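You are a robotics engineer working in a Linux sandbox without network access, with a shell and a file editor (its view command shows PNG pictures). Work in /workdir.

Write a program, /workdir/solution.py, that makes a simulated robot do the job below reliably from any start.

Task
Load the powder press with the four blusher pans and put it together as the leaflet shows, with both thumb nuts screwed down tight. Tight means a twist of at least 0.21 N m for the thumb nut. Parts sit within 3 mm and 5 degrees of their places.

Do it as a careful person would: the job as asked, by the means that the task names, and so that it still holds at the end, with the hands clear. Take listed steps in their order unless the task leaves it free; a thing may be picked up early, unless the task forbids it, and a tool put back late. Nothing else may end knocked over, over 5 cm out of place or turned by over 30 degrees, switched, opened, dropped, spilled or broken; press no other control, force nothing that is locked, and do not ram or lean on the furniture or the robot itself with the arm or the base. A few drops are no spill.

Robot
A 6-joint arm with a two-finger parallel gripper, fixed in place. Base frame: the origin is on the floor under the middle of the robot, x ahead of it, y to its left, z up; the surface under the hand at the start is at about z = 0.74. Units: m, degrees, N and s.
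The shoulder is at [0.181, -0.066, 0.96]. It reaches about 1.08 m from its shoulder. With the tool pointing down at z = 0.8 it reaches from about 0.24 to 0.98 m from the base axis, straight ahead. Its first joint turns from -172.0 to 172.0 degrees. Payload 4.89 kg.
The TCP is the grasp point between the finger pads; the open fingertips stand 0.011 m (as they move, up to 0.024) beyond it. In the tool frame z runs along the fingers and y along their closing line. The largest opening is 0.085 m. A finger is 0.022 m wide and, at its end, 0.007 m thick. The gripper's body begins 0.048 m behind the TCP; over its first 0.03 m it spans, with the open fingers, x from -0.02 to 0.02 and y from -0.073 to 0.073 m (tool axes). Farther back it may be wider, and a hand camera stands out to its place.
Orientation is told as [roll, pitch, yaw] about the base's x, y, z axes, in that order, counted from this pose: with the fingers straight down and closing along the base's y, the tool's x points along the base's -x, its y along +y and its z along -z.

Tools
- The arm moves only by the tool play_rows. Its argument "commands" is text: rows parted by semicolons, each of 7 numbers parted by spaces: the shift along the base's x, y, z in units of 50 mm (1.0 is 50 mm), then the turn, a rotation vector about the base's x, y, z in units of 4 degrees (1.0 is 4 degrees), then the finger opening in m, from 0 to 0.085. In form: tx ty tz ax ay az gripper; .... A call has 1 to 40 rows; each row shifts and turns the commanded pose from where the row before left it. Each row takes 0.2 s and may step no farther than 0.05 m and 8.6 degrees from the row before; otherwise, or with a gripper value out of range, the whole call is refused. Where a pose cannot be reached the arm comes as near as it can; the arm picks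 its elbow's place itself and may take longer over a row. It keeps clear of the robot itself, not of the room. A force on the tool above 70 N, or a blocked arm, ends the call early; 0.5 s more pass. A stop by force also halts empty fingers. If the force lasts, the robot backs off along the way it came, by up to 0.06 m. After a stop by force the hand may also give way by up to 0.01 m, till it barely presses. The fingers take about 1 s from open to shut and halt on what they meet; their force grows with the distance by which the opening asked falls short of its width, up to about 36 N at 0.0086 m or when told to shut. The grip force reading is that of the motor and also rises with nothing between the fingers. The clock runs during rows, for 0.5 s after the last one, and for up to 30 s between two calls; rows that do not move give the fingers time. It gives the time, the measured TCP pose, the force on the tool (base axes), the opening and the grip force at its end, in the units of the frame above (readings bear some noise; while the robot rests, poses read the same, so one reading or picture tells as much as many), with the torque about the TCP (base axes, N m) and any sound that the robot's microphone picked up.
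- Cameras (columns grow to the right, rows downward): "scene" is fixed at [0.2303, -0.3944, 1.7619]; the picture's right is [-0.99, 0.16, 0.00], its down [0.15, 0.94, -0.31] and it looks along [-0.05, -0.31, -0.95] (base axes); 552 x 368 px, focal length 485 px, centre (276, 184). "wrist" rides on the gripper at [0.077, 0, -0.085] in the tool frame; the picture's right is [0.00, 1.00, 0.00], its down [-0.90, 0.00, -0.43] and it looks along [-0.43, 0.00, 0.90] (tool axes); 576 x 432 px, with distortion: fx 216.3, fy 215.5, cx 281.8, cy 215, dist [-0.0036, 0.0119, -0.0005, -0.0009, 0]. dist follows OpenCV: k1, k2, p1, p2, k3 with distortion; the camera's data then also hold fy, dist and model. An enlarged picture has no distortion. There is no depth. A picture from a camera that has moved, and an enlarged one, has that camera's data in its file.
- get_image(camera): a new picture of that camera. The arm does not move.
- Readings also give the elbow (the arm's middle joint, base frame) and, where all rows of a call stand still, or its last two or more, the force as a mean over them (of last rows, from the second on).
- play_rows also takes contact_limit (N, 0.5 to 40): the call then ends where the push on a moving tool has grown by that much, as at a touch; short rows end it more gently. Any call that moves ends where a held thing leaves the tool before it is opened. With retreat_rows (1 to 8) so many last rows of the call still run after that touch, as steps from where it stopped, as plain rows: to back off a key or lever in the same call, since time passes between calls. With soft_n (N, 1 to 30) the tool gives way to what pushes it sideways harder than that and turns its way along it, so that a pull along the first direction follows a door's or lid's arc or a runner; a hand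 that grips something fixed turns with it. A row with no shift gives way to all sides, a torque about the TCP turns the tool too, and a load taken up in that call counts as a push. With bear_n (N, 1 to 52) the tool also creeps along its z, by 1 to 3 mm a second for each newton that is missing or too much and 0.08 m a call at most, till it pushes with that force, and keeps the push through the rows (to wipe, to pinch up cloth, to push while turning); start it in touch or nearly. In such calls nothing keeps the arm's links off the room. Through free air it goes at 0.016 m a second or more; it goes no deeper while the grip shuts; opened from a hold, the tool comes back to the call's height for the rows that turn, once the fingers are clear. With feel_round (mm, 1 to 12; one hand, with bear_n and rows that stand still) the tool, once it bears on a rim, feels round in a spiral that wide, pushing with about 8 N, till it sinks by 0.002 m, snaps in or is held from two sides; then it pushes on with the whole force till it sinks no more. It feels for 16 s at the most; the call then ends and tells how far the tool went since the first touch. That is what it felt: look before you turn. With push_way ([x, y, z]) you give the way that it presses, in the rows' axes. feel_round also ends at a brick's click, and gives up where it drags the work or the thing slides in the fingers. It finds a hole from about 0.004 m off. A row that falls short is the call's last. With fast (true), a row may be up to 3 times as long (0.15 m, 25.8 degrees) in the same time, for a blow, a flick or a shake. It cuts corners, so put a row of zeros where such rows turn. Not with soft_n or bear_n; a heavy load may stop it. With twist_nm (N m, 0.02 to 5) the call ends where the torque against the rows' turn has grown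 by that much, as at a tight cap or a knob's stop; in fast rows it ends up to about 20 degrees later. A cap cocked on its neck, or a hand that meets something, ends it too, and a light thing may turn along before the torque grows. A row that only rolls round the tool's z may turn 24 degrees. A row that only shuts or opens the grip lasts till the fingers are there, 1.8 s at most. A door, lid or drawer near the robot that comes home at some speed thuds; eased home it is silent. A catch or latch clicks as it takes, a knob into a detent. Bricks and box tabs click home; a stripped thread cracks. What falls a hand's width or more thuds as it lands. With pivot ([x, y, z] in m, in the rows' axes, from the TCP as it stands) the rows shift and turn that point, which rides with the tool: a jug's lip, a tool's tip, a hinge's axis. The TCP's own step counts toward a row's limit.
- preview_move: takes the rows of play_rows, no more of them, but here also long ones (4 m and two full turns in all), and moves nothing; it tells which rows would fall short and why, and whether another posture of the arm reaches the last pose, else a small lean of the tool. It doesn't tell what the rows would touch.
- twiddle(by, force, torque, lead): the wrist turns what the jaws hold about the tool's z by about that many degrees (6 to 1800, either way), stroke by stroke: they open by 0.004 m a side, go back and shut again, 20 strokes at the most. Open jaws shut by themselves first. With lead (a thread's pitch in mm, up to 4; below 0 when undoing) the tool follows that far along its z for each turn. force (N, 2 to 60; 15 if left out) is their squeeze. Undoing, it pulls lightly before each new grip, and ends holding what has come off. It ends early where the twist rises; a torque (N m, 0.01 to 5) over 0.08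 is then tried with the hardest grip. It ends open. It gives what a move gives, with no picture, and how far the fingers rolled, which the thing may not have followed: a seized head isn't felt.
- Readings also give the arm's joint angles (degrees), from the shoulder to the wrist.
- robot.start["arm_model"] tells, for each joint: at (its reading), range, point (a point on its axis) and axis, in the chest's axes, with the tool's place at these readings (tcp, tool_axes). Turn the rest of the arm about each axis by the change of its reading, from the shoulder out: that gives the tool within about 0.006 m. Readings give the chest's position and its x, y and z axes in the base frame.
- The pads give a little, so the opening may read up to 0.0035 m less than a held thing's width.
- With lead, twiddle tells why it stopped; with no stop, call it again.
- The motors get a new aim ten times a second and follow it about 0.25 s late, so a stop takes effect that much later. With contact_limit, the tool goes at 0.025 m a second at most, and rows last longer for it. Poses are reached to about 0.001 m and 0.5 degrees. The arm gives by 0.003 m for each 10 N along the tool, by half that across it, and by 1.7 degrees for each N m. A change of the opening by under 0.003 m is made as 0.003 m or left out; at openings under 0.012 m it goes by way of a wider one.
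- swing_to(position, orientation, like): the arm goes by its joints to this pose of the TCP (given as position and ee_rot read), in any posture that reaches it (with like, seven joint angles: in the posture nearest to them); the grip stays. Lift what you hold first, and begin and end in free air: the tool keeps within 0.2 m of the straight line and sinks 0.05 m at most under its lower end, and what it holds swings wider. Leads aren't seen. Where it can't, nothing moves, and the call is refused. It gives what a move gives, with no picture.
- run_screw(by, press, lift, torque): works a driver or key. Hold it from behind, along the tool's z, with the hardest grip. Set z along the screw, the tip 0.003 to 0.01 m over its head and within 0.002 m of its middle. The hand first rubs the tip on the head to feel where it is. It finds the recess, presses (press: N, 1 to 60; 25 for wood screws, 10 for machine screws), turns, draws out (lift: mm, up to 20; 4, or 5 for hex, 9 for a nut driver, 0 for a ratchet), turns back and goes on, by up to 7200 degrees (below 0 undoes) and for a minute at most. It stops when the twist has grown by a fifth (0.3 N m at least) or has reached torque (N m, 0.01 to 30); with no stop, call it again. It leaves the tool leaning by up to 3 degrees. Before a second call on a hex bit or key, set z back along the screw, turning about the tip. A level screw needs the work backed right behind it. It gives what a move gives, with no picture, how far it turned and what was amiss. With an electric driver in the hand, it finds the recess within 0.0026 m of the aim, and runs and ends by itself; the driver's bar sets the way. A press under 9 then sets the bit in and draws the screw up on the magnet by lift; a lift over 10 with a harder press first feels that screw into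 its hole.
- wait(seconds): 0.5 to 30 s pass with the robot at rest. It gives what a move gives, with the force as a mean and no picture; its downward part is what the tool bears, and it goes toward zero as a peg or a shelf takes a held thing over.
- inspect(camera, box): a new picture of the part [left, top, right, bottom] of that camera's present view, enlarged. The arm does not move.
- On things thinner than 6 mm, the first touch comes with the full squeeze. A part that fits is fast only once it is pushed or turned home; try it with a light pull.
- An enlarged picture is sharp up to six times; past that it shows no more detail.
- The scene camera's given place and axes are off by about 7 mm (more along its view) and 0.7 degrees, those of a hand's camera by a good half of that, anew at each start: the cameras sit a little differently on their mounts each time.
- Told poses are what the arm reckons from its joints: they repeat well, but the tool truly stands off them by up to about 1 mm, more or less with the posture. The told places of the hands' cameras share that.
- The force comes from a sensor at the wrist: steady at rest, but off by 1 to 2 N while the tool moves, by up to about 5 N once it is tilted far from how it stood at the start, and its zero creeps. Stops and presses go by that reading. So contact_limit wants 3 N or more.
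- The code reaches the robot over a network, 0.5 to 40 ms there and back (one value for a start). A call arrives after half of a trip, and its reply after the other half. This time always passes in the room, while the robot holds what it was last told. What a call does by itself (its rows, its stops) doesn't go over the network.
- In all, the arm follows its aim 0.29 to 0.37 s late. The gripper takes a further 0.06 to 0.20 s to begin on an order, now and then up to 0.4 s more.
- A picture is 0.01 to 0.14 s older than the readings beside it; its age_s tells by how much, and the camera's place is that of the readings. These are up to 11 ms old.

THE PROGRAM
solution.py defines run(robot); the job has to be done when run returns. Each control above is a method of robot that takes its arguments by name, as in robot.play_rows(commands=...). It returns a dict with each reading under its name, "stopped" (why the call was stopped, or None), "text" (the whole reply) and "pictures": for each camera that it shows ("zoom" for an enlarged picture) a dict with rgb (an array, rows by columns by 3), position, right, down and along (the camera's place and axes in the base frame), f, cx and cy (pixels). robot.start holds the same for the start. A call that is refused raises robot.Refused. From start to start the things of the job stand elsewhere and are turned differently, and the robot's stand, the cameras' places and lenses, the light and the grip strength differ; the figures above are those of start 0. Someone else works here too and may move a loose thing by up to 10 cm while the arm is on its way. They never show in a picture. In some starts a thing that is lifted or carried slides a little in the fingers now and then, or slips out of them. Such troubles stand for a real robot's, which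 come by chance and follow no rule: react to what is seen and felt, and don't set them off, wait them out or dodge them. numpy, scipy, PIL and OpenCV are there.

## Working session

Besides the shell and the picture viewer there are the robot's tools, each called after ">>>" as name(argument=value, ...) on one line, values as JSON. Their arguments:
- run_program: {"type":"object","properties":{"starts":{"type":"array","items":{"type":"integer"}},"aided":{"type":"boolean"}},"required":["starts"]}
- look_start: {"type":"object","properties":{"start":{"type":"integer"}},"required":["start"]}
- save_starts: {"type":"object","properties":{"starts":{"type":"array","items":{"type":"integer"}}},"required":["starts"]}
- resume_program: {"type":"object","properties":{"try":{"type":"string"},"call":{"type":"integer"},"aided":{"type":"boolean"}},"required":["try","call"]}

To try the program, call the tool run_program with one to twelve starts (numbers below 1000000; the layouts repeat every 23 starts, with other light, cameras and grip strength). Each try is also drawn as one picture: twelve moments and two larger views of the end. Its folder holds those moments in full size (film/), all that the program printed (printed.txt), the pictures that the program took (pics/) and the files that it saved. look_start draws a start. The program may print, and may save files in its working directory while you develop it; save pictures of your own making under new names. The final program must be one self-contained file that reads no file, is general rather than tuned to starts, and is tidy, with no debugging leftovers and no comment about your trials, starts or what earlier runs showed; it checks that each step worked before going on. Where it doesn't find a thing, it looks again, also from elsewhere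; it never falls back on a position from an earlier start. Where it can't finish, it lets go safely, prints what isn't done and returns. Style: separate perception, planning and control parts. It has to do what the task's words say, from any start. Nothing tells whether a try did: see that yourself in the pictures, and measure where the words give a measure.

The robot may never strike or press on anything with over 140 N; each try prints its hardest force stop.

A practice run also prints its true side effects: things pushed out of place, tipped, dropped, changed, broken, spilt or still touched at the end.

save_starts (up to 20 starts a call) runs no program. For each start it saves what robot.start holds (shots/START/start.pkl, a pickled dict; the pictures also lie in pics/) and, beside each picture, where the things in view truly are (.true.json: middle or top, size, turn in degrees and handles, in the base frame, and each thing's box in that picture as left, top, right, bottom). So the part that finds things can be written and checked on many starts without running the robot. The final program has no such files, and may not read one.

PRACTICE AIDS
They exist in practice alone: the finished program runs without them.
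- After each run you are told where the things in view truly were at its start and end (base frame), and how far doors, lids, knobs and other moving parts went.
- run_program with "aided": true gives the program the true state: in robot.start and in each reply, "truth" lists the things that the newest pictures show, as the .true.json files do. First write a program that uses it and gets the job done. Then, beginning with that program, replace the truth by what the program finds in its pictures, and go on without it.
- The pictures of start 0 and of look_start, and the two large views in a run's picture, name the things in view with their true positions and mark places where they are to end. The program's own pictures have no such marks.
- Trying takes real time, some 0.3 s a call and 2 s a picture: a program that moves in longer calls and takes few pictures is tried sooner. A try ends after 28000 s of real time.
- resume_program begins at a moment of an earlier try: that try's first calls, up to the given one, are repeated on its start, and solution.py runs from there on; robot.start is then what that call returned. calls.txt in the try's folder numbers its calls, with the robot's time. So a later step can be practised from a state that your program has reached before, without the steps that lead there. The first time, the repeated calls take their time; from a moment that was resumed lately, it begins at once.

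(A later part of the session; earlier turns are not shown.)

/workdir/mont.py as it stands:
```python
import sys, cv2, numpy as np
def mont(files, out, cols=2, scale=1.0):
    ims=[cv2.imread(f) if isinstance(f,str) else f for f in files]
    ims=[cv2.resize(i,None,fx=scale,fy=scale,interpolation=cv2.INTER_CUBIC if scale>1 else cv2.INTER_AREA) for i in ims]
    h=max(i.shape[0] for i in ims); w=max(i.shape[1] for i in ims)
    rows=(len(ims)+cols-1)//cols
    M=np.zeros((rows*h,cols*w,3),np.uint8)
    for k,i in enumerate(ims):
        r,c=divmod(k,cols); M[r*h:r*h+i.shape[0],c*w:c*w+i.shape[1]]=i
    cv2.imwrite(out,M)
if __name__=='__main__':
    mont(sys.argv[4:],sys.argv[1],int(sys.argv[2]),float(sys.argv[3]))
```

```bash
cd /workdir; cat src/a_model.py
```

```text
"""Load the powder press with four blusher pans and screw it together.

Sections: geometry, the kit's parts, perception, planning, control and the job.
Lengths are in millimetres and angles in degrees; metres appear only at the robot's interface.
"""
import contextlib
import itertools
from dataclasses import dataclass, replace

import cv2
import numpy as np
from scipy.optimize import least_squares
from scipy.spatial.transform import Rotation

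# ======================================================================== geometry

EYE = np.eye(3)
UP = EYE[2]


def unit(v):
    return v / np.maximum(np.linalg.norm(v, axis=-1, keepdims=True), 1e-9)


def wrap(angle):
    return (angle + 180.0) % 360.0 - 180.0


def rotation(vector):
    return Rotation.from_rotvec(vector, degrees=True).as_matrix()


def rotation_vector(matrix):
    return Rotation.from_matrix(matrix).as_rotvec(degrees=True)


def heading(v):
    return np.degrees(np.arctan2(v[1], v[0]))


def angle_between(a, b):
    return np.degrees(np.arccos(np.clip(unit(a) @ unit(b), -1.0, 1.0)))


def apart(a, b):
    """Distance between two points seen from above."""
    return np.hypot(a[0] - b[0], a[1] - b[1])


def grid(*axes):
    return np.stack(np.meshgrid(*axes, indexing='ij'), -1).reshape(-1, len(axes))


class Pose:
    """A rigid placement: origin p and axes R (as columns)."""

    def __init__(self, p=(0, 0, 0), R=EYE):
        self.p, self.R = np.array(p, float), np.array(R, float)
        self.x, self.y, self.z = self.R.T

    def __matmul__(self, other):
        return Pose(self.apply(other.p), self.R @ other.R)

    def apply(self, points):
        return np.asarray(points) @ self.R.T + self.p

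    def local(self, points):
        return (points - self.p) @ self.R

    def inverse(self):
        return Pose(-self.p @ self.R, self.R.T)

    def shifted(self, shift):
        return Pose(self.p + shift, self.R)

    def turned(self, vector):
        return Pose(self.p, rotation(vector) @ self.R)

    def at_height(self, z):
        return Pose((*self.p[:2], z), self.R)


def flat(p, yaw=0.0):
    return Pose(p, rotation(UP * yaw))


FLIP = Pose(R=rotation((180, 0, 0)))
ON_ITS_SIDE = Pose(R=rotation((0, 90, 0)))


@dataclass
class Solid:
    """A box, or a cylinder along its own z, given by its centre pose and half sizes."""
    pose: Pose
    half: np.ndarray
    round: bool = False

    def placed(self, pose):
        return Solid(pose @ self.pose, self.half, self.round)

    def distance(self, points):
        """Signed distance of points from the surface."""
        q = self.pose.local(points)
        if self.round:
            out = np.stack([np.hypot(q[..., 0], q[..., 1]), abs(q[..., 2])], -1) - self.half[1:]
        else:
            out = abs(q) - self.half
        return np.linalg.norm(np.maximum(out, 0), axis=-1) + np.minimum(out.max(-1), 0)

    def hides(self, points, eye):
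        """Which points lie behind this solid as seen from eye; a chamfer's depth is let pass."""
        start = self.pose.local(points)
        way = unit(self.pose.local(eye) - start) + 1e-9
        half = self.half - 0.05
        ends = np.stack([(-half - start) / way, (half - start) / way])
        enter, leave = ends.min(0).max(-1), ends.max(0).min(-1)
        if self.round:
            a, b = (way[:, :2] ** 2).sum(1), (way * start)[:, :2].sum(1)
            root = np.sqrt(np.maximum(b * b - a * ((start[:, :2] ** 2).sum(1) - half[0] ** 2), 0))
            enter, leave = np.maximum(enter, (-b - root) / a), np.minimum(leave, (-b + root) / a)
        return (leave > enter) & (leave > 1.5) & (enter < np.linalg.norm(eye - points, axis=1))

    def surface(self, step):
        """Points spread over the surface."""
        x, y, z = (np.linspace(-h, h, int(2 * h / step) + 2) for h in self.half)
        points = grid(x, y, z)
        points = points[(abs(points) > self.half - 1e-6).any(1)]
        if self.round:
            points[:, :2] = unit(points[:, :2]) * abs(points[:, :2]).max(1, keepdims=True)
        return self.pose.apply(points)


def box(xs, ys, zs):
    spans = np.array([xs, ys, zs], float)
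    return Solid(Pose(spans.mean(1)), abs(spans[:, 1] - spans[:, 0]) / 2)


def block(length, width, height):
    return Solid(Pose(), np.array([length, width, height]) / 2)


def drum(diameter, bottom, top, x=0.0):
    return Solid(Pose((x, 0, (bottom + top) / 2)), np.array([diameter, diameter, top - bottom]) / 2, True)


def ring(diameter, z, x=0.0):
    """Points and tangents (side by side in rows of six) of a level circle."""
    a = np.linspace(0, 2 * np.pi, 4 * int(3 + diameter / 5), endpoint=False)
    cos, sin = np.cos(a), np.sin(a)
    return np.stack([x + cos * diameter / 2, sin * diameter / 2, 0 * a + z, -sin, cos, 0 * a], 1)


def line(start, end, step):
    start, end = np.array(start, float), np.array(end, float)
    count = max(3, int(np.linalg.norm(end - start) / step))
    points = start + np.outer((np.arange(count) + 0.5) / count, end - start)
    return np.hstack([points, np.tile(unit(end - start), (count, 1))])


def outline(length, width, z, step=6.0):
    corners = [(sx * length / 2, sy * width / 2, z) for sx, sy in ((1, 1), (-1, 1), (-1, -1), (1, -1))]
    return np.vstack([line(a, b, step) for a, b in zip(corners, corners[1:] + corners[:1])])


# ======================================================================== the kit's parts

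@dataclass(eq=False)
class Kind:
    """The shape of a part, about the centre of its body; the first solid is the one to grip."""
    name: str
    height: float
    solids: list
    marks: list                 # rims that show in a picture
    colour: str
    depth: float = 0.0          # how far below the top the fingertips reach in a grip
    squeeze: float = 6.0        # by how much the opening asked falls short of its width
    stand: float = 0.0          # height of the holder on which it is laid out
    either_way: bool = False    # whether its two ends are alike

    def __post_init__(self):
        self.marks = np.vstack(self.marks)
        self.round = self.solids[0].round
        self.length, self.width = 2 * self.solids[0].half[:2]

    def edges(self, eye):
        """Points and tangents of its rims and of its round sides' outlines as seen from eye."""
        edges = [self.marks]
        for solid in self.solids:
            (x, y, _), radius = eye - solid.pose.p, solid.half[0]
            if solid.round and solid.half[2] > 3 and np.hypot(x, y) > 2 * radius:
                for side in (-1, 1):
                    swing = np.arctan2(y, x) + side * np.arccos(radius / np.hypot(x, y))
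                    middle = solid.pose.p + radius * np.array([np.cos(swing), np.sin(swing), 0])
                    edges.append(line(middle - UP * solid.half[2], middle + UP * solid.half[2], 3.0))
        return np.vstack(edges)

    def plus(self, kind, centre):
        """This shape with another one fitted to it."""
        return replace(self, solids=self.solids + [solid.placed(Pose(centre)) for solid in kind.solids],
                       marks=[self.marks, kind.marks + (*centre, 0, 0, 0)])


POCKETS = (-54.0, -18.0, 18.0, 54.0)
STUDS = (-88.0, 88.0)
STUD_STEP, STUD_TIP = 48.0, 73.0    # over the middle of the base
THREAD_PITCH = 1.25


def plate(name, width, height, pocket, colour, depth):
    holes = [(x, 11.0) for x in STUDS] + [(x, pocket) for x in POCKETS if pocket]
    marks = [outline(200, width, height / 2), outline(200, width, -height / 2)]
    marks += [ring(d + 2 * c, height / 2 - 0.9 + c, x) for x, d in holes for c in (0, 0.9)]
    return Kind(name, height, [block(200, width, height)], marks, colour, depth, 8, stand=10, either_way=True)


BOARD = Kind('board', 9, [block(700, 270, 9)], [outline(700, 270, 4.5, 12)], 'wood')
LEAFLET = Kind('leaflet', 4, [block(428, 316, 5)], [outline(420, 308, 2, 12)], 'white')
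BASE = Kind('press base', 16,
            [block(216, 72, 16)] + [drum(10, 8, STUD_STEP, x) for x in STUDS]
            + [drum(8, STUD_STEP, STUD_TIP, x) for x in STUDS],
            [outline(214, 70, 8), outline(216, 72, -7)]
            + [ring(d, z, x) for x in STUDS for d, z in ((6.1, STUD_TIP), (8, STUD_TIP - 1))],
            'steel', depth=12, squeeze=20)
NEST = plate('nest plate', 52, 4, 27.1, 'black', depth=5)
GUIDE = plate('guide plate', 52, 12, 25.7, 'teal', depth=9)
BAR = plate('pressure bar', 26, 12, None, 'red', depth=9)
PAN = Kind('blusher pan', 4.5, [drum(26.2, -2.25, 2.25)],
           [ring(26.1, 2.25), ring(24.8, 2.1), ring(26.1, -2.25)], 'red', depth=4.6, squeeze=5, stand=12)
PUNCH = Kind('punch', 30, [drum(24.6, -15, 15)],
             [ring(d, s * z) for s in (-1, 1) for d, z in ((22.7, 15), (24.6, 14), (24.6, 0.9))], 'white',
             depth=13, either_way=True)
SLEEVE = Kind('stop sleeve', 20, [drum(18, -10, 10)],
              [ring(d, s * 9.8) for s in (-1, 1) for d in (17.3, 12.15)], 'brass', depth=12, either_way=True)
WASHER = Kind('thick washer', 4, [drum(22, -2, 2)],
              [ring(21.4, 2), ring(10.5, 2), ring(9, 1.3), ring(22, -1.6)], 'steel',
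              depth=4.8, stand=12, either_way=True)
NUT = Kind('thumb nut', 18, [drum(32, -3, 9), drum(16, -9, -3)],
           [ring(30.4, 9), ring(32, 8.2), ring(8.6, 9), ring(32, -2.2), ring(15, -9), ring(8.6, -9)],
           'black', depth=13)
SMALL_KINDS = (PAN, PUNCH, SLEEVE, WASHER, NUT)

# The leaflet's steps: each part, and where its centre ends in the frame of the base.
STEPS = ([(NEST, (0, 0, 10))] + [(PAN, (x, 0, 10.25)) for x in POCKETS] + [(GUIDE, (0, 0, 18))]
         + [(PUNCH, (x, 0, 27.7)) for x in POCKETS] + [(SLEEVE, (x, 0, 34)) for x in STUDS]
         + [(BAR, (0, 0, 50))] + [(WASHER, (x, 0, 58)) for x in STUDS] + [(NUT, (x, 0, 69)) for x in STUDS])


def entry_height(kind, centre):
    """How far over its seat a part meets the rim of its pocket or the tip of its stud."""
    rim = {PAN: 12.0, PUNCH: 24.0}.get(kind, STUD_TIP)
    return rim + kind.height / 2 - centre[2]


@dataclass(eq=False)
class Part:
    kind: Kind
    pose: Pose
    score: float = 0.0      # how well its edges matched the pictures

    def solids(self):
        return [solid.placed(self.pose) for solid in self.kind.solids]

    def outline(self):
        return self.pose.apply(self.kind.marks[:, :3])

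    @property
    def lying(self):
        return abs(self.pose.z[2]) < 0.7

    @property
    def upright(self):
        return self.pose.z[2] > 0.7 or (self.kind.either_way and not self.lying)


# ======================================================================== the bench

PAN_STANDS = [(x, 5.0) for x in (144.0, 196.0, 248.0, 300.0)]
WASHER_STANDS = [(-208.0, 80.0), (208.0, 80.0)]
RACKS = {NEST: (225.0, -70.0), GUIDE: (-225.0, -70.0), BAR: (0.0, -105.0)}
WORK_PLACE = (0.0, 30.0)
SPARE_PLACES = ((40.0, 90.0), (130.0, 90.0), (-50.0, 90.0))
LEAFLET_PLACE = Pose((0, -218, 130), rotation((-62, 0, 0)))


class Scene:
    """What is known of the bench. The board's x runs along it, its y away from the leaflet."""

    def __init__(self):
        self.board = self.leaflet = None
        self.press = None           # the base with what has been fitted to it
        self.parts = []             # the press and the loose parts
        self.to_do = list(STEPS)

    @property
    def table(self):
        return self.board.p[2] - BOARD.height / 2

    def spot(self, x, y, height=0.0):
        """A point given along and across the board and by its height over the board's top."""
        return self.board.apply((x, y, BOARD.height / 2 + height))

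    def margin(self, points):
        """How far inside the board's edge points lie."""
        return (BOARD.solids[0].half - abs(self.board.local(points)))[..., :2].min(-1)

    def decks(self, kind, point, margin):
        """The heights of the flat faces over or under a point: the press's and, for small parts, the plates'."""
        solids = [solid for part in self.parts if kind.round or part is self.press for solid in part.solids()]
        return [solid.pose.p[2] + solid.half[2] for solid in solids
                if not solid.round and (abs(solid.pose.local(point)) < solid.half + margin)[:2].all()]

    def ground(self, kind, point):
        """The height of what lies under a part of this kind at a point."""
        bench = self.table + BOARD.height * (self.margin(point) > 0)
        return max([bench] + [deck for deck in self.decks(kind, point, 0) if deck < point[2] + 3])

    def levels(self, kind, point):
        """The heights on which a part of this kind may rest near a point."""
        margin, local = self.margin(point), self.board.local(point)
        stands = {PAN: PAN_STANDS, WASHER: WASHER_STANDS}.get(kind, [RACKS[kind]] if kind in RACKS else [])
        return ([self.table] * int(margin < 20) + [self.table + BOARD.height] * int(margin > -20)
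                + [self.table + BOARD.height + kind.stand] * any(apart(local, s) < 25 for s in stands)
                + (self.decks(kind, point, 8) if kind.round else []))

    def furniture(self):
        """Table, board, wall, and the leaflet with the prop behind it."""
        top = BOARD.height / 2
        solids = [box((-1500, 1500), (-1500, 1500), (-top - 200, -top)), BOARD.solids[0],
                  box((-1500, 1500), (-600, -330), (-top, 900))]
        leaflet = Solid(self.leaflet.pose @ Pose(-100 * UP), self.leaflet.half + 100 * UP)
        return [solid.placed(self.board) for solid in solids] + [leaflet]

    def holders(self):
        """The pedestals and risers on which pans, washers and plates are laid out."""
        solids = [drum(20, 0, 12).placed(Pose((x, y, 0))) for x, y in PAN_STANDS]
        solids += [solid.placed(Pose((x, y, 0))) for x, y in WASHER_STANDS
                   for solid in (drum(18, 0, 12), drum(7, 12, 16))]
        solids += [box((x + dx - 6, x + dx + 6), (y - kind.width / 2 - 3, y + kind.width / 2 + 3), (0, 10))
                   for kind, (x, y) in RACKS.items() for dx in (-65, 65)]
        return [solid.placed(Pose(self.spot(0, 0), self.board.R)) for solid in solids]

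    def solids(self, without=()):
        return [solid for part in self.parts if part not in without for solid in part.solids()]

    def obstacles(self, without=()):
        return self.furniture() + self.holders() + self.solids(without)

    def loose(self, kind):
        return [part for part in self.parts if part.kind is kind]

    def needed(self, kind):
        return sum(step[0] is kind for step in self.to_do)

    def seat(self, centre):
        return self.press.pose @ Pose(centre)

    def in_press(self, point):
        """Whether a point lies in the press or in something that has been fitted to it."""
        return bool(self.press) and any(solid.distance(point) < 3 * solid.round for solid in self.press.solids())

    def tick_off(self, kind, centre):
        self.press.kind = self.press.kind.plus(kind, centre)
        self.to_do.remove((kind, centre))


# ======================================================================== the hand

TOOL_DOWN = np.diag([-1.0, 1.0, -1.0])
CAMERA_MOUNT = Pose((77, 0, -85), rotation((0, -25.45, 0)) @ rotation((0, 0, 90)))
FINGER_HALF = 11.0


def finger_reach(opening):
    """How far the fingertips stand beyond the TCP."""
    return np.interp(opening, (0, 18, 26, 34, 52, 72, 85), (24.0, 24.3, 24.0, 23.2, 20.8, 15.5, 10.8))


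def hand_solids(opening):
    """Boxes round the fingers, the gripper, the wrist and the camera, in the tool frame."""
    tip, gap = finger_reach(opening), opening / 2
    fingers = [((-FINGER_HALF, FINGER_HALF), 8, (tip - 18, tip)),
               ((-14, 14), 17, (tip - 40, tip - 18)),
               ((-20, 20), min(42, 75 - gap), (-78, tip - 40))]
    return ([box(xs, (s * gap, s * (gap + thick)), zs) for xs, thick, zs in fingers for s in (-1, 1)]
            + [box((-20, 20), (-45, 45), (-78, -48)), box((-42, 42), (-48, 48), (-190, -78)),
               drum(124, -300, -190), box((45, 108), (-25, 25), (-125, -66))])
```

```bash
cd /workdir; cat src/b_vision.py
```

```text
# ======================================================================== perception

WRIST_SIZE, WRIST_CENTRE, WRIST_FOCAL = np.array([576, 432]), np.array([282, 215]), 216.0
FAINT_EDGE = 0.035          # step in log brightness at which an edge counts half
SURE, CLEAR = 0.33, 0.45    # scores from which a fit is believed, and from which it needs no second opinion


def camera_axes(picture):
    return Rotation.from_matrix(np.array([picture[axis] for axis in ('right', 'down', 'along')]).T).as_matrix()


def edge_field(tone):
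    """For each pixel the edge's direction, as a doubled angle, times its strength from 0 to 1."""
    gx, gy = (cv2.Sobel(tone, cv2.CV_32F, *d) / 4 for d in ((1, 0), (0, 1)))
    xx, yy, xy = (gx * gx).mean(2), (gy * gy).mean(2), (gx * gy).mean(2)
    return np.dstack([xx - yy, 2 * xy]) / (xx + yy + (2 * FAINT_EDGE) ** 2)[..., None]


class View:
    """A picture with the pose of its camera and the solids that stand in its way."""

    def __init__(self, picture, camera, screens=()):
        self.rgb = picture['rgb'].astype(np.float32)
        self.camera, self.screens = camera, list(screens)
        self.f = picture['f']
        self.centre = np.array([picture['cx'], picture['cy']]) - 0.5
        self.size = np.array(self.rgb.shape[1::-1])
        self.tone = np.log(cv2.GaussianBlur(self.rgb, (0, 0), 0.8) + 25)
        self._grain = {}

    def project(self, points):
        q = self.camera.local(points)
        return self.centre + self.f * q[..., :2] / np.maximum(q[..., 2:], 1.0)

    def pixel(self, point):
        """The length that one pixel covers at a point."""
        return max(self.camera.local(point)[2], 30.0) / self.f

    def sample(self, image, points, border=cv2.BORDER_REPLICATE):
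        """Values of an image at a two-dimensional array of points."""
        return cv2.remap(image, self.project(points).astype(np.float32), None, cv2.INTER_LINEAR,
                         borderMode=border)

    def shows(self, point, margin):
        """Whether anything within the margin of a point lies in the picture."""
        return (abs(self.project(point) - self.size / 2) < self.size / 2 + margin / self.pixel(point)).all()

    def sees(self, points, solids=()):
        uv = self.project(points)
        seen = ((uv > 3) & (uv < self.size - 4)).all(1)
        solids, middle = [*self.screens, *solids], points.mean(0)
        if solids:
            ray, offsets = self.camera.p - middle, np.array([solid.pose.p for solid in solids]) - middle
            off_ray = offsets - np.outer(np.clip(offsets @ ray / (ray @ ray), 0, 1), ray)
            sizes = np.linalg.norm([solid.half for solid in solids], axis=1)
            near = np.linalg.norm(off_ray, axis=1) < sizes + np.linalg.norm(points - middle, axis=1).max()
            for solid in itertools.compress(solids, near):
                seen[seen] = ~solid.hides(points[seen], self.camera.p)
        return seen

    def grain(self, blur):
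        """The picture's edge field, thinned to lines that are then spread over `blur` pixels."""
        blur = max(round(2 * blur) / 2, 1.0)
        if blur not in self._grain:
            slopes = (np.int16(1000 * cv2.Sobel(self.tone, cv2.CV_32F, *d)) for d in ((1, 0), (0, 1)))
            crests = cv2.Canny(*slopes, 1, 1, L2gradient=True) > 0
            field = 2.5 * blur * cv2.GaussianBlur(edge_field(self.tone) * crests[..., None], (0, 0), blur)
            self._grain[blur] = field / np.maximum(np.linalg.norm(field, axis=2, keepdims=True), 1)
        return self._grain[blur]


def visible_edges(part, view, screens=()):
    """Points and tangents, in the base frame, of the part's edges that the view shows."""
    edges = part.kind.edges(part.pose.local(view.camera.p))
    points, tangents = part.pose.apply(edges[:, :3]), edges[:, 3:] @ part.pose.R.T
    seen = view.sees(points, [*part.solids(), *screens])
    return points[seen], tangents[seen]


def edge_offsets(view, points, tangents, spread):
    """Search across each model edge: the search directions, the offsets found and their weights."""
    normals = unit(np.cross(tangents, points - view.camera.p))
    pixel = view.pixel(points.mean(0))
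    spread = max(spread, 0.9 * pixel)
    steps = np.arange(-int(3 * spread / pixel) - 2, int(3 * spread / pixel) + 3) * pixel
    across = points[:, None] + steps[:, None] * normals[:, None]
    strips = [view.sample(view.tone, across + k * pixel * tangents[:, None]) for k in (-1.5, 0, 1.5)]
    tones = sum(strips) / 3
    slope = np.sqrt(((tones[:, 2:] - tones[:, :-2]) ** 2).mean(2))
    askew = ((strips[2] - strips[0]) ** 2).mean(2)[:, 2:-2]
    before, here, after = slope[:, :-2], slope[:, 1:-1], slope[:, 2:]
    peaks = (here > before) & (here >= after)
    places = steps[2:-2] + pixel * np.clip((after - before) / (2 * (2 * here - before - after) + 1e-6), -1, 1)
    strengths = np.maximum(here ** 2 - askew, 0) / (here ** 2 + askew + FAINT_EDGE ** 2)
    weights = peaks * strengths * np.exp(-0.5 * (places / spread) ** 2)
    offsets = (weights ** 2 * places).sum(1) / ((weights ** 2).sum(1) + 1e-9)
    return normals, offsets, weights.max(1), spread


def freedom(shift, rise, tilt, yaw):
    """The motions that a fit may make, as columns scaled by how far each is expected to go."""
    return np.diag([shift, shift, rise, tilt, tilt, yaw]).astype(float)


RESTING, LEANING = freedom(3, 1.5, 2, 6), freedom(3, 3, 9, 3)


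def refine(part, views, motions, screens=(), spreads=(1.2, 0.8, 0.5, 0.35, 0.25, 0.25)):
    """Move the part until its edges lie on those in the pictures; returns it with its score."""
    part, gone = Part(part.kind, part.pose), np.zeros(motions.shape[1])
    for spread in spreads:
        normal, right, matches = np.eye(len(gone)), -gone, []
        for view in views:
            points, tangents = visible_edges(part, view, screens)
            if len(points) < 6:
                continue
            normals, offsets, weights, used = edge_offsets(view, points, tangents, spread)
            slopes = np.hstack([normals, np.radians(np.cross(points - part.pose.p, normals))]) @ motions
            weighted = slopes.T * weights / (2 * used) ** 2
            normal, right = normal + weighted @ slopes, right + weighted @ offsets
            matches.append(weights)
        if not matches:
            return Part(part.kind, part.pose)
        step = np.linalg.solve(normal, right)
        gone, move = gone + step, motions @ step
        part.pose = part.pose.shifted(move[:3]).turned(move[3:])
        matches = np.concatenate(matches)
        part.score = matches.sum() / (len(matches) + 5) - min(0.004 * gone @ gone, 0.15)
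    return part


def sweep(part, views, shifts, blur, screens=()):
    """How well the part's edges agree with the pictures at each of many shifts."""
    total, count = np.zeros(len(shifts)), 5
    for view in views:
        points, tangents = visible_edges(part, view, screens)
        if len(points) < 6:
            continue
        keep = slice(None, None, 1 + len(points) // 150)
        points, tangents = points[keep], tangents[keep]
        dx, dy = unit(view.project(points + 0.1 * tangents) - view.project(points)).T
        field = view.sample(view.grain(blur / view.pixel(part.pose.p)), points + shifts[:, None],
                            cv2.BORDER_CONSTANT)
        total += field[..., 0] @ (dy * dy - dx * dx) - field[..., 1] @ (2 * dx * dy)
        count += len(points)
    return total / count


def locate(guesses, views, reach, motions, screens=(), tries=2):
    """The best fit near any of the guessed parts, each searched up to `reach` sideways."""
    step = max(reach / 14, 0.7)
    span = np.arange(-int(reach / step), int(reach / step) + 1) * step
    shifts = grid(span, span, [0.0])
    found = []
    for guess in guesses:
        agreement = sweep(guess, views, shifts, 0.6 * step, screens)
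        best = agreement.argmax()
        found.append((agreement[best], Part(guess.kind, guess.pose.shifted(shifts[best]))))
    found.sort(key=lambda pair: -pair[0])
    spreads = (max(step, 1.0), 0.8, 0.5, 0.35, 0.25, 0.25)
    return max((refine(part, views, motions, screens, spreads) for _, part in found[:tries]),
               key=lambda part: part.score)


class Chart:
    """The edges that a view shows, laid onto a level square round a point."""

    def __init__(self, view, centre, reach, step, screens=()):
        span = np.arange(-reach, reach, step)
        self.step = step
        self.points = centre + np.dstack([*np.meshgrid(span, span), np.zeros((len(span),) * 2)])
        clear = np.ones(view.rgb.shape[:2], np.float32)
        for solid in (*view.screens, *screens):
            shadow = np.clip(view.project(solid.surface(solid.half.max() / 4)), -1e4, 1e4)
            cv2.fillConvexPoly(clear, cv2.convexHull(shadow.astype(np.int32)), 0)
        clear = cv2.erode(view.sample(clear, self.points, cv2.BORDER_CONSTANT), np.ones((5, 5)))
        self.field = edge_field(view.sample(view.tone, self.points)) * clear[..., None]

    def rectangles(self, kind, count):
        """The places where the four sides of a box-shaped part show best."""
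        field = cv2.GaussianBlur(self.field, (0, 0), 1.2)
        pad = int(kind.length / self.step)
        size, found = len(field), []
        for yaw in np.arange(0, 180, np.degrees(3 * self.step / kind.length) * 1.5):
            turned = np.radians(2 * yaw)
            across = np.pad(field @ np.float32([np.cos(turned), np.sin(turned)]), pad)
            edges = outline(kind.length, kind.width, 0, kind.length / 20)
            cells = np.rint(flat((0, 0, 0), yaw).apply(edges[:, :3]) / self.step).astype(int) + pad
            score = 1.0
            for way in ((1, 0), (-1, 0), (0, 1), (0, -1)):
                side = cells[edges[:, 3:5] @ way > 0.5]
                total = sum(across[y:y + size, x:x + size] for x, y, _ in side) / len(side)
                score = score * (np.maximum(total if way[1] else -total, 0) + 0.05)
            best = np.unravel_index(score.argmax(), score.shape)
            found.append((score[best], Part(kind, flat(self.points[best] - UP * kind.height / 2, yaw))))
        return [part for _, part in sorted(found, key=lambda pair: -pair[0])[:count]]

    def spots(self):
        """Places with edges in all directions, as round any small part."""
        blur = 8 / self.step
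        roundness = (cv2.GaussianBlur(np.linalg.norm(self.field, axis=2), (0, 0), blur)
                     - np.linalg.norm(cv2.GaussianBlur(self.field, (0, 0), blur), axis=2))
        peaks = (roundness == cv2.dilate(roundness, np.ones((11, 11)))) & (roundness > 0.05)
        return list(self.points[peaks][np.argsort(-roundness[peaks])])


def colour_of(part, views, screens=()):
    """The part's redness, its yellowness and its brightness against its surroundings, as log ratios."""
    kind, body = part.kind, part.kind.solids[0]
    face = Solid(body.pose, body.half * (0.85, 0.85, 1), body.round).placed(part.pose).surface(3)
    face = face[face[:, 2] > part.pose.p[2]]
    around = ring(kind.width + 30, 0) if kind.round else outline(kind.length + 50, kind.width + 50, 0)
    around = flat(part.pose.p, heading(part.pose.x)).apply(around[:, :3])
    found = []
    for view in views:
        seen = face[view.sees(face, screens)]
        if len(seen) > len(face) / 3:
            red, green, blue = np.median(view.sample(view.tone, seen[None])[0], axis=0)
            backdrop = np.median(view.sample(view.tone, around[None])[0, :, 1])
            found.append((red - green, green - blue, green - backdrop))
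    return np.mean(found, axis=0) if found else np.full(3, np.nan)


def looks_right(part, views, screens=()):
    """Whether edges and colour bear out that the part is there."""
    if part.score < SURE:
        return False
    if len(part.kind.solids) > len(BASE.solids):
        return True
    red, yellow, bright = colour_of(part, views, screens)
    grey = abs(red) < 0.14 and yellow < 0.14
    return {'red': red > 0.25 and yellow < 0.35, 'teal': red < -0.22, 'brass': yellow > 0.3,
            'black': grey and bright < -0.2, 'white': grey and bright > -0.1, 'steel': grey}[part.kind.colour]


def leanings(part):
    """The ways in which a level part may lean on something, with its lowest point as low as before."""
    if part.kind.round:
        turns = [tilt * unit(way) for tilt, size in ((18, 2), (40, 20)) for way in ring(size, 0)[::2, :3]]
    else:
        turns = [sign * np.array(turn) for sign in (-1, 1)
                 for turn in ((0, 4, 0), (0, 9, 0), (0, 16, 0), (12, 0, 0), (25, 0, 0))]
    for turn in turns:
        leant = Part(part.kind, part.pose.turned(part.pose.R @ turn))
        yield Part(part.kind, leant.pose.shifted(UP * (part.outline()[:, 2].min() - leant.outline()[:, 2].min())))


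def attitudes(kind, point, levels):
    """Guesses at how a small part may rest at a point, in groups: standing, upside down, lying."""
    groups = [[Pose((*point[:2], level + kind.height / 2)) for level in levels]]
    if kind is NUT:
        groups.append([pose @ FLIP for pose in groups[0]])
    if kind.height > 10:
        groups.append([flat((*point[:2], level + kind.width / 2), yaw) @ ON_ITS_SIDE
                       for level in levels for yaw in range(0, 360 if kind is NUT else 180, 20)])
    return [[Part(kind, pose) for pose in group] for group in groups]


def identify(scene, kinds, point, views, reach, screens=()):
    """The small part that best explains what the views show near a point, or None.

    Where only one kind is sought, it may also lean on something.
    """
    views = [view for view in views if view.shows(point, reach + 15)]
    groups = [group for kind in kinds for group in attitudes(kind, point, scene.levels(kind, point))]
    trials = [(group, RESTING) for group in sorted(groups, key=lambda group: group[0].lying)]
    if len(kinds) == 1:
        trials.append(([leant for part in groups[0] for leant in leanings(part)], LEANING))
    best = None
    for group, motions in trials:
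        if best and best.score > 0.62 and abs(group[0].pose.z[2]) < 0.99:
            break
        part = locate(group, views, reach, motions, screens, tries=3)
        if part.lying and part.score > SURE / 2:
            turns = [Part(part.kind, part.pose.turned(UP * yaw)) for yaw in (*range(-12, 13, 4), 80, 90, 100)]
            part = locate(turns, views, 5, RESTING, screens, tries=3)
        part.score -= 0.03 * (motions is LEANING)
        if (not best or part.score > best.score) and looks_right(part, views, screens):
            best = part
    return best


def find_board(view, height):
    """The board in a picture of the whole bench, turned so that its y points to the robot's side."""
    middle = view.camera.p + view.camera.z * (height - view.camera.p[2]) / view.camera.z[2]
    board = locate(Chart(view, middle, 700, 5).rectangles(BOARD, 3), [view], 15, freedom(5, 10, 0, 1))
    if board.pose.y @ board.pose.p > 0:
        board.pose = board.pose.turned(UP * 180)
    return board


def find_leaflet(scene, views):
    """Where along the back of the board the leaflet stands."""
    slide = np.zeros((6, 1))
    slide[:3, 0] = 10 * scene.board.x
    guesses = [Part(LEAFLET, (scene.board @ LEAFLET_PLACE).shifted(scene.board.x * x)) for x in range(-90, 91, 6)]
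    best = max((refine(guess, views, slide, spreads=(4, 2)) for guess in guesses), key=lambda part: part.score)
    return best.solids()[0]


def find_long_part(scene, kind, wide, close):
    """The base or a plate, wherever it lies on the bench, or None."""
    guesses = scene.loose(kind)
    if kind in RACKS:
        guesses.append(Part(kind, Pose(scene.spot(*RACKS[kind], kind.stand + kind.height / 2), scene.board.R)))
    for view in wide:
        for seen in Chart(view, scene.spot(0, 0, kind.height), 520, 2.5, [scene.leaflet]).rectangles(kind, 2):
            ray = seen.pose.p - view.camera.p
            rises = np.array([-BOARD.height, 0, kind.stand][:2 + bool(kind.stand)])
            guesses += [Part(kind, seen.pose.shifted(ray * rise / ray[2])) for rise in rises]
    found = [locate([guess], close, 14, freedom(4, 5, 1.5, 2)) for guess in guesses]
    if not any(part.score > 0.55 and looks_right(part, close) for part in found):
        found += [locate(list(leanings(guess)), close, 14, LEANING) for guess in guesses[::2]]
    return max((part for part in found if looks_right(part, close)), key=lambda part: part.score, default=None)


def distinct(parts):
    """The parts, surest first, without those that stand where a surer one does."""
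    kept = []
    for part in sorted(parts, key=lambda part: -part.score):
        if all(apart(part.pose.p, other.pose.p) > 17 for other in kept):
            kept.append(part)
    return kept


def find_near(scene, kinds, spots, views):
    """The small parts near the spots, apart from those fitted to the press."""
    found, tried = [], []
    for spot in spots:
        if all(apart(spot, other) > 9 for other in tried) and all(apart(spot, part.pose.p) > 17 for part in found):
            tried.append(spot)
            part = identify(scene, kinds, spot, views, 18, scene.solids())
            if part and not scene.in_press(part.pose.p):
                found.append(part)
    return found


def find_small_parts(scene, kinds, wide, close):
    """All parts of these kinds that the views show outside the things that the scene holds."""
    screens = [scene.leaflet, *scene.solids()]
    spots = [scene.spot(x, y) for x, y in PAN_STANDS + WASHER_STANDS]
    spots += [spot for view in wide for spot in Chart(view, scene.spot(0, 0, 10), 620, 2, screens).spots()]
    return find_near(scene, kinds, spots, close)


def find_at_seat(scene, kind, centre, views):
    """The part that sits in a seat or hangs over it, or None."""
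    seat, screens, motions = scene.seat(centre), scene.press.solids(), freedom(1.5, 2, 4, 1)
    low = [Part(kind, seat.shifted(UP * dz)) for dz in (0, 2, 4)]
    found = [locate(low, views, 3, motions, screens, tries=3)]
    if found[0].score < 0.55 or not looks_right(found[0], views, screens):
        leans = 8 * ring(2, 0)[::3, :3] if kind.round else grid((-7, 0, 7), (-7, -3.5, 0, 3.5, 7), [0])
        high = [Part(kind, seat.shifted(UP * dz).turned(seat.R @ lean))
                for dz in np.arange(2, entry_height(kind, centre) + 4, 2.5) for lean in [(0, 0, 0), *leans]]
        found.append(locate(high, views, 3, motions, screens, tries=6))
        if kind.round and found[1].score < 0.55:
            toppling = [Part(kind, seat.shifted(UP * dz).turned(22 * unit(way)))
                        for dz in np.arange(2, entry_height(kind, centre) + 6, 3) for way in ring(2, 0)[:, :3]]
            found.append(locate(toppling, views, 8, LEANING, screens, tries=6))
    return max((part for part in found if looks_right(part, views, screens)),
               key=lambda part: part.score, default=None)


def is_in_line(part, seat):
    """Whether the part's top stands so near to its seat's axis that open fingers can come down round it."""
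    return apart(part.pose.apply(UP * part.kind.height / 2), seat.p) < 5


def is_seated(part, seat):
    return apart(part.pose.p, seat.p) < 2 and part.outline()[:, 2].max() < seat.p[2] + part.kind.height / 2 + 2.5


def find_in_hand(held, view):
    """How the held part sits in the fingers, which let it slide along their faces; None if it doesn't show."""
    tool = view.tool
    motions = np.kron(np.eye(2), tool.R) @ np.diag([3, 0.3, 3, 0.5, 5, 0.5])
    expected = tool @ held.pose
    best = locate([Part(held.kind, expected)], [view], 3, motions)
    for swings in (range(-16, 17, 8), range(-60, 61, 6)):
        slid = locate([Part(held.kind, expected.shifted(tool.z * slide).turned(tool.y * swing))
                       for slide in (-3, 0, 3, 6, 9) for swing in swings], [view], 9, motions, tries=4)
        if slid.score > best.score + 0.04:
            best = slid
        if best.score > CLEAR:
            break
    return Part(held.kind, tool.inverse() @ best.pose, best.score) if best.score > SURE else None


def solve_mount(sightings):
    """The camera mount and plate pose that best explain the plate's fit in each view, and the mean miss."""
    first = sightings[0][1]
    corners = grid((-90, 0, 90), (-20, 20), [first.kind.height / 2])
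    rays = [unit(view.camera.local(part.pose.apply(corners))) for view, part in sightings]

    def unpack(x):
        return CAMERA_MOUNT.shifted(x[:3]).turned(x[3:6]), first.pose.shifted(x[6:9]).turned(x[9:])

    def misses(x):
        mount, target = unpack(x)
        return np.concatenate([180 * (unit((view.tool @ mount).local(target.apply(corners))) - seen)
                               for (view, _), seen in zip(sightings, rays)], axis=None)

    best = least_squares(lambda x: np.r_[misses(x), x[:3] / 30, x[3:6] / 3], np.zeros(12),
                         loss='soft_l1', f_scale=0.3).x
    return (*unpack(best), abs(misses(best)).mean())


def calibrate(views, plate):
    """The hand camera's true mount and the plate's pose from views all round it, or None."""
    for reach, rises in ((16, (-8, -4, 0, 4, 8)), (3, (0,))):
        guesses = [Part(plate.kind, plate.pose.shifted(UP * dz)) for dz in rises]
        sightings = [(view, locate(guesses, [view], reach, freedom(3, 4, 1, 1))) for view in views]
        sightings = [(view, part) for view, part in sightings if part.score > CLEAR]
        if len(sightings) < 6:
            return None
        mount, pose, miss = solve_mount(sightings)
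        plate = Part(plate.kind, pose)
        for view in views:
            view.camera = view.tool @ mount
    return (mount, pose) if miss < 0.3 else None
```

```bash
cd /workdir; cat dv.py; cat drv4.py; cat devkit.py; cat ed.py; ls runs | tail -30
```

```text
# development helpers: load the sources, draw fits
import pickle, glob, sys, time
import numpy as np, cv2
np.set_printoptions(precision=2,suppress=True,linewidth=170)
for f in sorted(glob.glob('/workdir/src/[a-e]_*.py')): exec(compile(open(f).read(),f,'exec'),globals())
from mont import mont
def draw(view, parts, screens=(), k=1, text=''):
    im=cv2.resize(view.rgb.astype(np.uint8)[...,::-1],None,fx=k,fy=k,interpolation=cv2.INTER_CUBIC).copy()
    for p in parts:
        P,T=visible_edges(p,view,screens)
        for u,v in (view.project(P)+.5)*k-.5: cv2.circle(im,(int(round(u*8)),int(round(v*8))),8,(0,255,0),-1,cv2.LINE_AA,3)
    cv2.putText(im,text,(4,18),0,.55,(255,0,0),2)
    return im
def oldview(s,x0=np.load('/workdir/x0.npy')):
    c=s['c']; Rc=Rotation.from_matrix(np.array([c['right'],c['down'],c['along']]).T).as_matrix()
    tool=Pose(s['p']*1000,s['R']); mount=Pose(CAMERA_MOUNT.p+x0[:3]*1000,CAMERA_MOUNT.R@rotation(np.degrees(x0[3:6])))
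    v=View(c,tool@mount,[h.placed(tool) for h in hand_solids(s['w']*1000)[:7]]); v.tool=tool; return v
def marks_report(part,views,groups=None):
    # mean outward offset per ring / outline
    k=part.kind; m=k.marks; key=[]
    for view in views:
        P=part.pose.apply(m[:,:3]); T=m[:,3:]@part.pose.R.T; seen=view.sees(P,part.solids())
        if seen.sum()<6: continue
        N,o,w,_=edge_offsets(view,P[seen],T[seen],0.35)
        out=np.cross(T[seen],part.pose.z); s=(N*out).sum(1); up=N@part.pose.z
        key+=list(zip(np.nonzero(seen)[0],s,up,o,w))
    key=np.array(key); a=0
    for n in groups:
        sel=(key[:,0]>=a)&(key[:,0]<a+n); q=key[sel]
        if len(q)>5:
            sol=np.linalg.solve((q[:,1:3].T*q[:,4])@q[:,1:3]+np.eye(2)*.3,(q[:,1:3].T*q[:,4])@q[:,3])
            print('   mark',m[a,:3],'n',len(q),'w %.2f dr %.2f dz %.2f'%(q[:,4].mean(),*sol))
        a+=n
exec(open('/workdir/devkit.py').read().split('_log =')[0])
def load(run): return pickle.load(open(glob.glob(f'/workdir/runs/{run}/shots.pkl')[0],'rb'))
def mkview(s,mount=CAMERA_MOUNT):
    c=s['c']
    if s['cam']=='scene': return View(c,Pose(1000*np.array(c['position']),camera_axes(c)))
    tool=Pose(s['p']*1000,camera_axes(c)@CAMERA_MOUNT.R.T)
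    v=View(c,tool@mount,[h.placed(tool) for h in hand_solids(s['w']*1000)[:8]]); v.tool=tool; return v
def truth_of(S):
    T=[]
    for s in S:
        for t in s['truth'] or []:
            if t['name'] in KINDS and not any(u['name']==t['name'] and apart(u['centre'],t['centre'])<.008 for u in T): T.append(t)
    return true_scene(T)
RUNS=['010_start0','010_start7']+['011_start%d'%i for i in (24,26,27,28,29,31,32,34)]
MOUNTS={k:Pose(*v) for k,v in pickle.load(open('/workdir/tmp/mounts.pkl','rb')).items()}
def mount_of(run): return Pose(*pickle.load(open(f'/workdir/runs/{run}/state.pkl','rb'))['mount'])
def shots(run,*ns):
    S=load(run); m=mount_of(run); return S,[mkview(s,m) for s in S if s['n'] in ns]
exec('def dump'+open('/workdir/drv4.py').read().split('def dump')[1].split('def listing')[0])
class J: pass
def states(run): return pickle.load(open(f'/workdir/runs/{run}/state.pkl','rb'))['states']
def scene_at(run,k):
    j=J(); j.arm=J(); j.scene=Scene(); restore(j,states(run)[k][1]); return j.scene

import traceback, functools, re
R_ = [None]; DEPTH = [0]; STATES = {}
def say(*w):
    r = R_[0]; print('%5.0f/%4d' % (r.last['t'], r.n), ' ' * DEPTH[0], *w)
def short(x):
    if isinstance(x, Part):
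        return '<%s %s tilt %.1f yaw %.1f s %.2f%s>' % (x.kind.name, x.pose.p, angle_between(x.pose.z, UP), heading(x.pose.x), x.score, err(x))
    if isinstance(x, Kind): return x.name
    if isinstance(x, Pose): return '[%s yaw %.1f]' % (x.p, heading(x.x))
    if isinstance(x, Grip): return 'Grip(%s %s rest %s open %.0f cost %.1f)' % (x.tool.p, stance_angles(x.tool), x.rest is not None, x.opening, x.cost)
    if isinstance(x, (list, tuple)) and len(x) and isinstance(x[0], View): return '%d views' % len(x)
    if isinstance(x, np.ndarray) and x.ndim > 1: return 'M'
    if isinstance(x, (int, float, str, bool, tuple, type(None), np.ndarray, np.bool_)): return str(x)
    return type(x).__name__
def err(part):
    ts = [true_part(t) for t in R_[0].truth if t['name'] == part.kind.name]
    if not ts or part.pose.p[2] < 500: return ''
    t = min(ts, key=lambda t: np.linalg.norm(t.pose.p - part.pose.p))
    return ' err %s' % (part.pose.p - t.pose.p) + ('' if part.kind.round else ' %.1f' % (wrap(2 * (heading(part.pose.x) - heading(t.pose.x))) / 2))
def trace(cls, name, before=False, after=None):
    f = getattr(cls, name)
    @functools.wraps(f)
    def g(self, *a, **k):
        if before: say(name, *map(short, a)); TAG[0] = name
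        DEPTH[0] += before
        try:
            out = f(self, *a, **k)
        except Trouble as e:
            if not getattr(e, 'told', 0): say('!! TROUBLE in', name, repr(e)); e.told = 1
            raise
        finally:
            DEPTH[0] -= before
        if after: 
            w = after(self, out, *a, **k)
            if w is not None: say(name, '->', w)
        return out
    setattr(cls, name, g)
def dump(job):
    sc = job.scene; P = lambda p: (p.p.tolist(), p.R.tolist())
    return dict(mount=P(job.arm.mount), board=P(sc.board), leaflet=(P(sc.leaflet.pose), sc.leaflet.half.tolist()), press=P(sc.press.pose),
                todo=[STEPS.index(s) for s in sc.to_do], parts=[(p.kind.name, P(p.pose), float(p.score)) for p in sc.parts if p is not sc.press])
def restore(job, d):
    sc = job.scene; job.arm.mount = Pose(*d['mount']); sc.board = Pose(*d['board']); sc.leaflet = Solid(Pose(*d['leaflet'][0]), np.array(d['leaflet'][1]))
    sc.press = Part(BASE, Pose(*d['press']), 1.0); sc.parts = [sc.press] + [Part(KINDS[n], Pose(*p), s) for n, p, s in d['parts']]
    for i, s in enumerate(STEPS):
        if i not in d['todo']: sc.tick_off(*s)
def listing(self, out, *a):
    return ''.join('\n' + ' ' * 16 + short(p) for p in self.scene.parts)
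def heldtxt(self, out, *a):
    h = self.arm.held; w = Part(h.kind, self.arm.pose @ h.pose, h.score)
    return 'in hand %s swing %.1f w %.1f %s' % (h.pose.p, angle_between(h.pose.z, -UP), self.arm.width, short(w))
trace(Arm, 'creep', after=lambda s, o, goal, force, **k: 'touched %s miss %s F %s' % (o, s.pose.p - goal.p, np.array(R_[0].last['contact_force'])))
trace(Arm, 'twist', after=lambda s, o, *a: '%s %s z %.1f | %s' % (a, o, s.pose.p[2], R_[0].last['text'].strip().split(chr(10))[-1][:200] if not o else ''))
trace(Pilot, 'travel', after=lambda s, o, goal, *a: None if o else 'no way to %s %s' % (goal.p, stance_angles(goal)))
trace(Pilot, 'go', after=lambda s, o, *a: None if o else 'NO GOAL')
trace(Pilot, 'rise')
trace(Lookout, 'get_bearings', True, listing)
trace(Lookout, 'calibrate_camera', True, lambda s, o: '%s mount %s' % (short(o), s.arm.mount.p))
trace(Lookout, 'search', True, listing)
trace(Lookout, 'search_on', True, lambda s, o, *a: ' '.join(map(short, o)))
trace(Lookout, 'refind', after=lambda s, o, part, *a: '%s %s' % (o, short(part)))
trace(Lookout, 'confirm')
trace(Lookout, 'check_hand', after=heldtxt)
trace(Lookout, 'press_in', after=lambda s, o, *a, **k: short(Part(BASE, o)))
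trace(Lookout, 'inspect_seat', after=lambda s, o, kind, centre: '%s %s press %s' % (short(o), o and o.pose.p - s.scene.seat(centre).p, short(Part(BASE, s.scene.press.pose))))
trace(Handler, 'choose_grip', after=lambda s, o, *a: short(o))
for n in ('take', 'set_down', 'free_hand', 'let_down_here'): trace(Handler, n, True)
for n in ('line_up', 'reach_in', 'carry'): trace(Handler, n)
for n in ('steady_base', 'insert', 'straddle', 'centre_and_lower', 'bring_plate', 'lower_plate', 'screw_down', 'check_nuts', 'leave'): trace(Job, n, True)
trace(Job, 'finish', True, lambda s, o, *a, **k: str(o))
_fit = Job.fit_next
def fit_next(self, again):
    k = STEPS.index(self.scene.to_do[0])
    say('=== STEP', k, self.scene.to_do[0][0].name, 'AGAIN' if again else '', 'wall %.0f cpu %.0f' % (time.time() - T0, time.process_time()))
    if not again: STATES[k] = (R_[0].n, dump(self))
    NOTES.extend(['again@%d' % k] * again)
    try: return _fit(self, again)
    except Trouble as e:
        if not getattr(e, 'told', 0): say('!! TROUBLE', repr(e))
        NOTES.append(str(e)[:45]); raise
Job.fit_next = fit_next
NOTES = []; T0 = time.time()
def tell(s, name, kw, o):
    t = o.get('text', '')
    if name == 'preview_move':
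        if 'every row is in reach' not in t: say('preview:', re.sub(r'\s+', ' ', t)[:170])
        return
    if name in ('inspect', 'get_image'): return
    if (o.get('stopped') and 'contact_limit' not in kw and name != 'twiddle') or 'out of reach' in t or 'left the tool' in t or 'sound' in t.lower() and 'sound: none' not in t.lower() or '70' in str(o.get('stopped')):
        say('## ', name, o.get('stopped'), '|', re.sub(r'\s+', ' ', t)[:420])
Spy.tell = tell
_run = run
def run(robot):
    r = R_[0] = Spy(robot); jobs = []
    init = Job.__init__
    def keep(self, robot):
        init(self, robot); jobs.append(self); globals().get('tweak', lambda j: None)(self)
    Job.__init__ = keep
    try:
        _run(r)
    except Exception as e:
        print(traceback.format_exc()); _print('CRASH', repr(e))
    finally:
        j = jobs[0]; _print('left', len(j.scene.to_do), 'calls', r.n, 'previews', r.npre, 'wall %.0f' % (time.time() - T0), NOTES)
        pickle.dump(dict(mount=(j.arm.mount.p, j.arm.mount.R), states=STATES), open('state.pkl', 'wb'))
        pickle.dump(SHOTS, open('shots.pkl', 'wb')); print('wall', time.time() - T0, r.last['t'])


# ---------------------------------------------------------------- development only
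import pickle, time
np.set_printoptions(precision=2, suppress=True, linewidth=170)
KINDS = {k.name: k for k in (BASE, NEST, GUIDE, BAR, PAN, PUNCH, SLEEVE, WASHER, NUT)}
SHOTS = []
TAG = ['']
class Spy:
    def __init__(s, r): s.r = r; s.start = r.start; s.Refused = r.Refused; s.last = r.start; s.truth = r.start.get('truth', []); s.n = 0; s.npre = 0
    def tell(s, name, kw, o): pass
    def __getattr__(s, name):
        def call(**kw):
            o = getattr(s.r, name)(**kw); s.n += 1; s.npre += name == 'preview_move'
            if 'position' in o: s.last = o
            s.tell(name, kw, o)
            if o.get('truth'): s.truth = o['truth']
            for cam, pic in (o.get('pictures') or {}).items():
                SHOTS.append(dict(c=pic, cam=kw.get('camera'), tag=TAG[0], p=np.array(s.last['position']), e=s.last['ee_rot'], w=s.last['width'], truth=o.get('truth'), n=s.n))
            return o
        return call
def true_part(t):
    k = KINDS[t['name']]; p = np.array(t['centre']) * 1000
    if k is BASE: p[2] = t['foot_top_z'][1] * 1000 - 73
    R = rotation(UP * t['yaw'])
    if t['tilt'] > 45: R = R @ rotation((90, 0, 0))
    return Part(k, Pose(p, R))
def true_scene(truth):
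    T = {t['name']: np.array(t['centre']) * 1000 for t in truth}
    ex = unit((T['nest plate'] - T['guide plate']) * (1, 1, 0)); f = flat((T['nest plate'] + T['guide plate']) / 2, heading(ex))
    sc = Scene(); sc.board = f.shifted(f.y * 70).at_height(744.5); sc.leaflet = block(560, 316, 5).placed(sc.board @ LEAFLET_PLACE); sc.parts = [true_part(t) for t in truth if t['name'] in KINDS]
    return sc
_log = open('log.txt', 'w', buffering=1) if __name__ != '__main__' else None
_print = print
def print(*a, **k): _print(*a, **k, file=_log)
def edit(p, *pairs):
    p='/workdir/src/'+p if '/' not in p else p
    s=open(p).read()
    for a,b in zip(pairs[::2],pairs[1::2]):
        assert s.count(a)==1,(a,s.count(a)); s=s.replace(a,b)
    open(p,'w').write(s)
021_start93
021_start94
021_start95
021_start96
021_start98
021_start99
022_start116
022_start119
022_start120
022_start121
022_start125
022_start126
023_start0
023_start116
023_start119
023_start120
023_start121
023_start125
023_start126
023_start93
023_start94
023_start95
023_start96
023_start98
024_start121
024_start126
024_start138
024_start140
024_start141
024_start145
```

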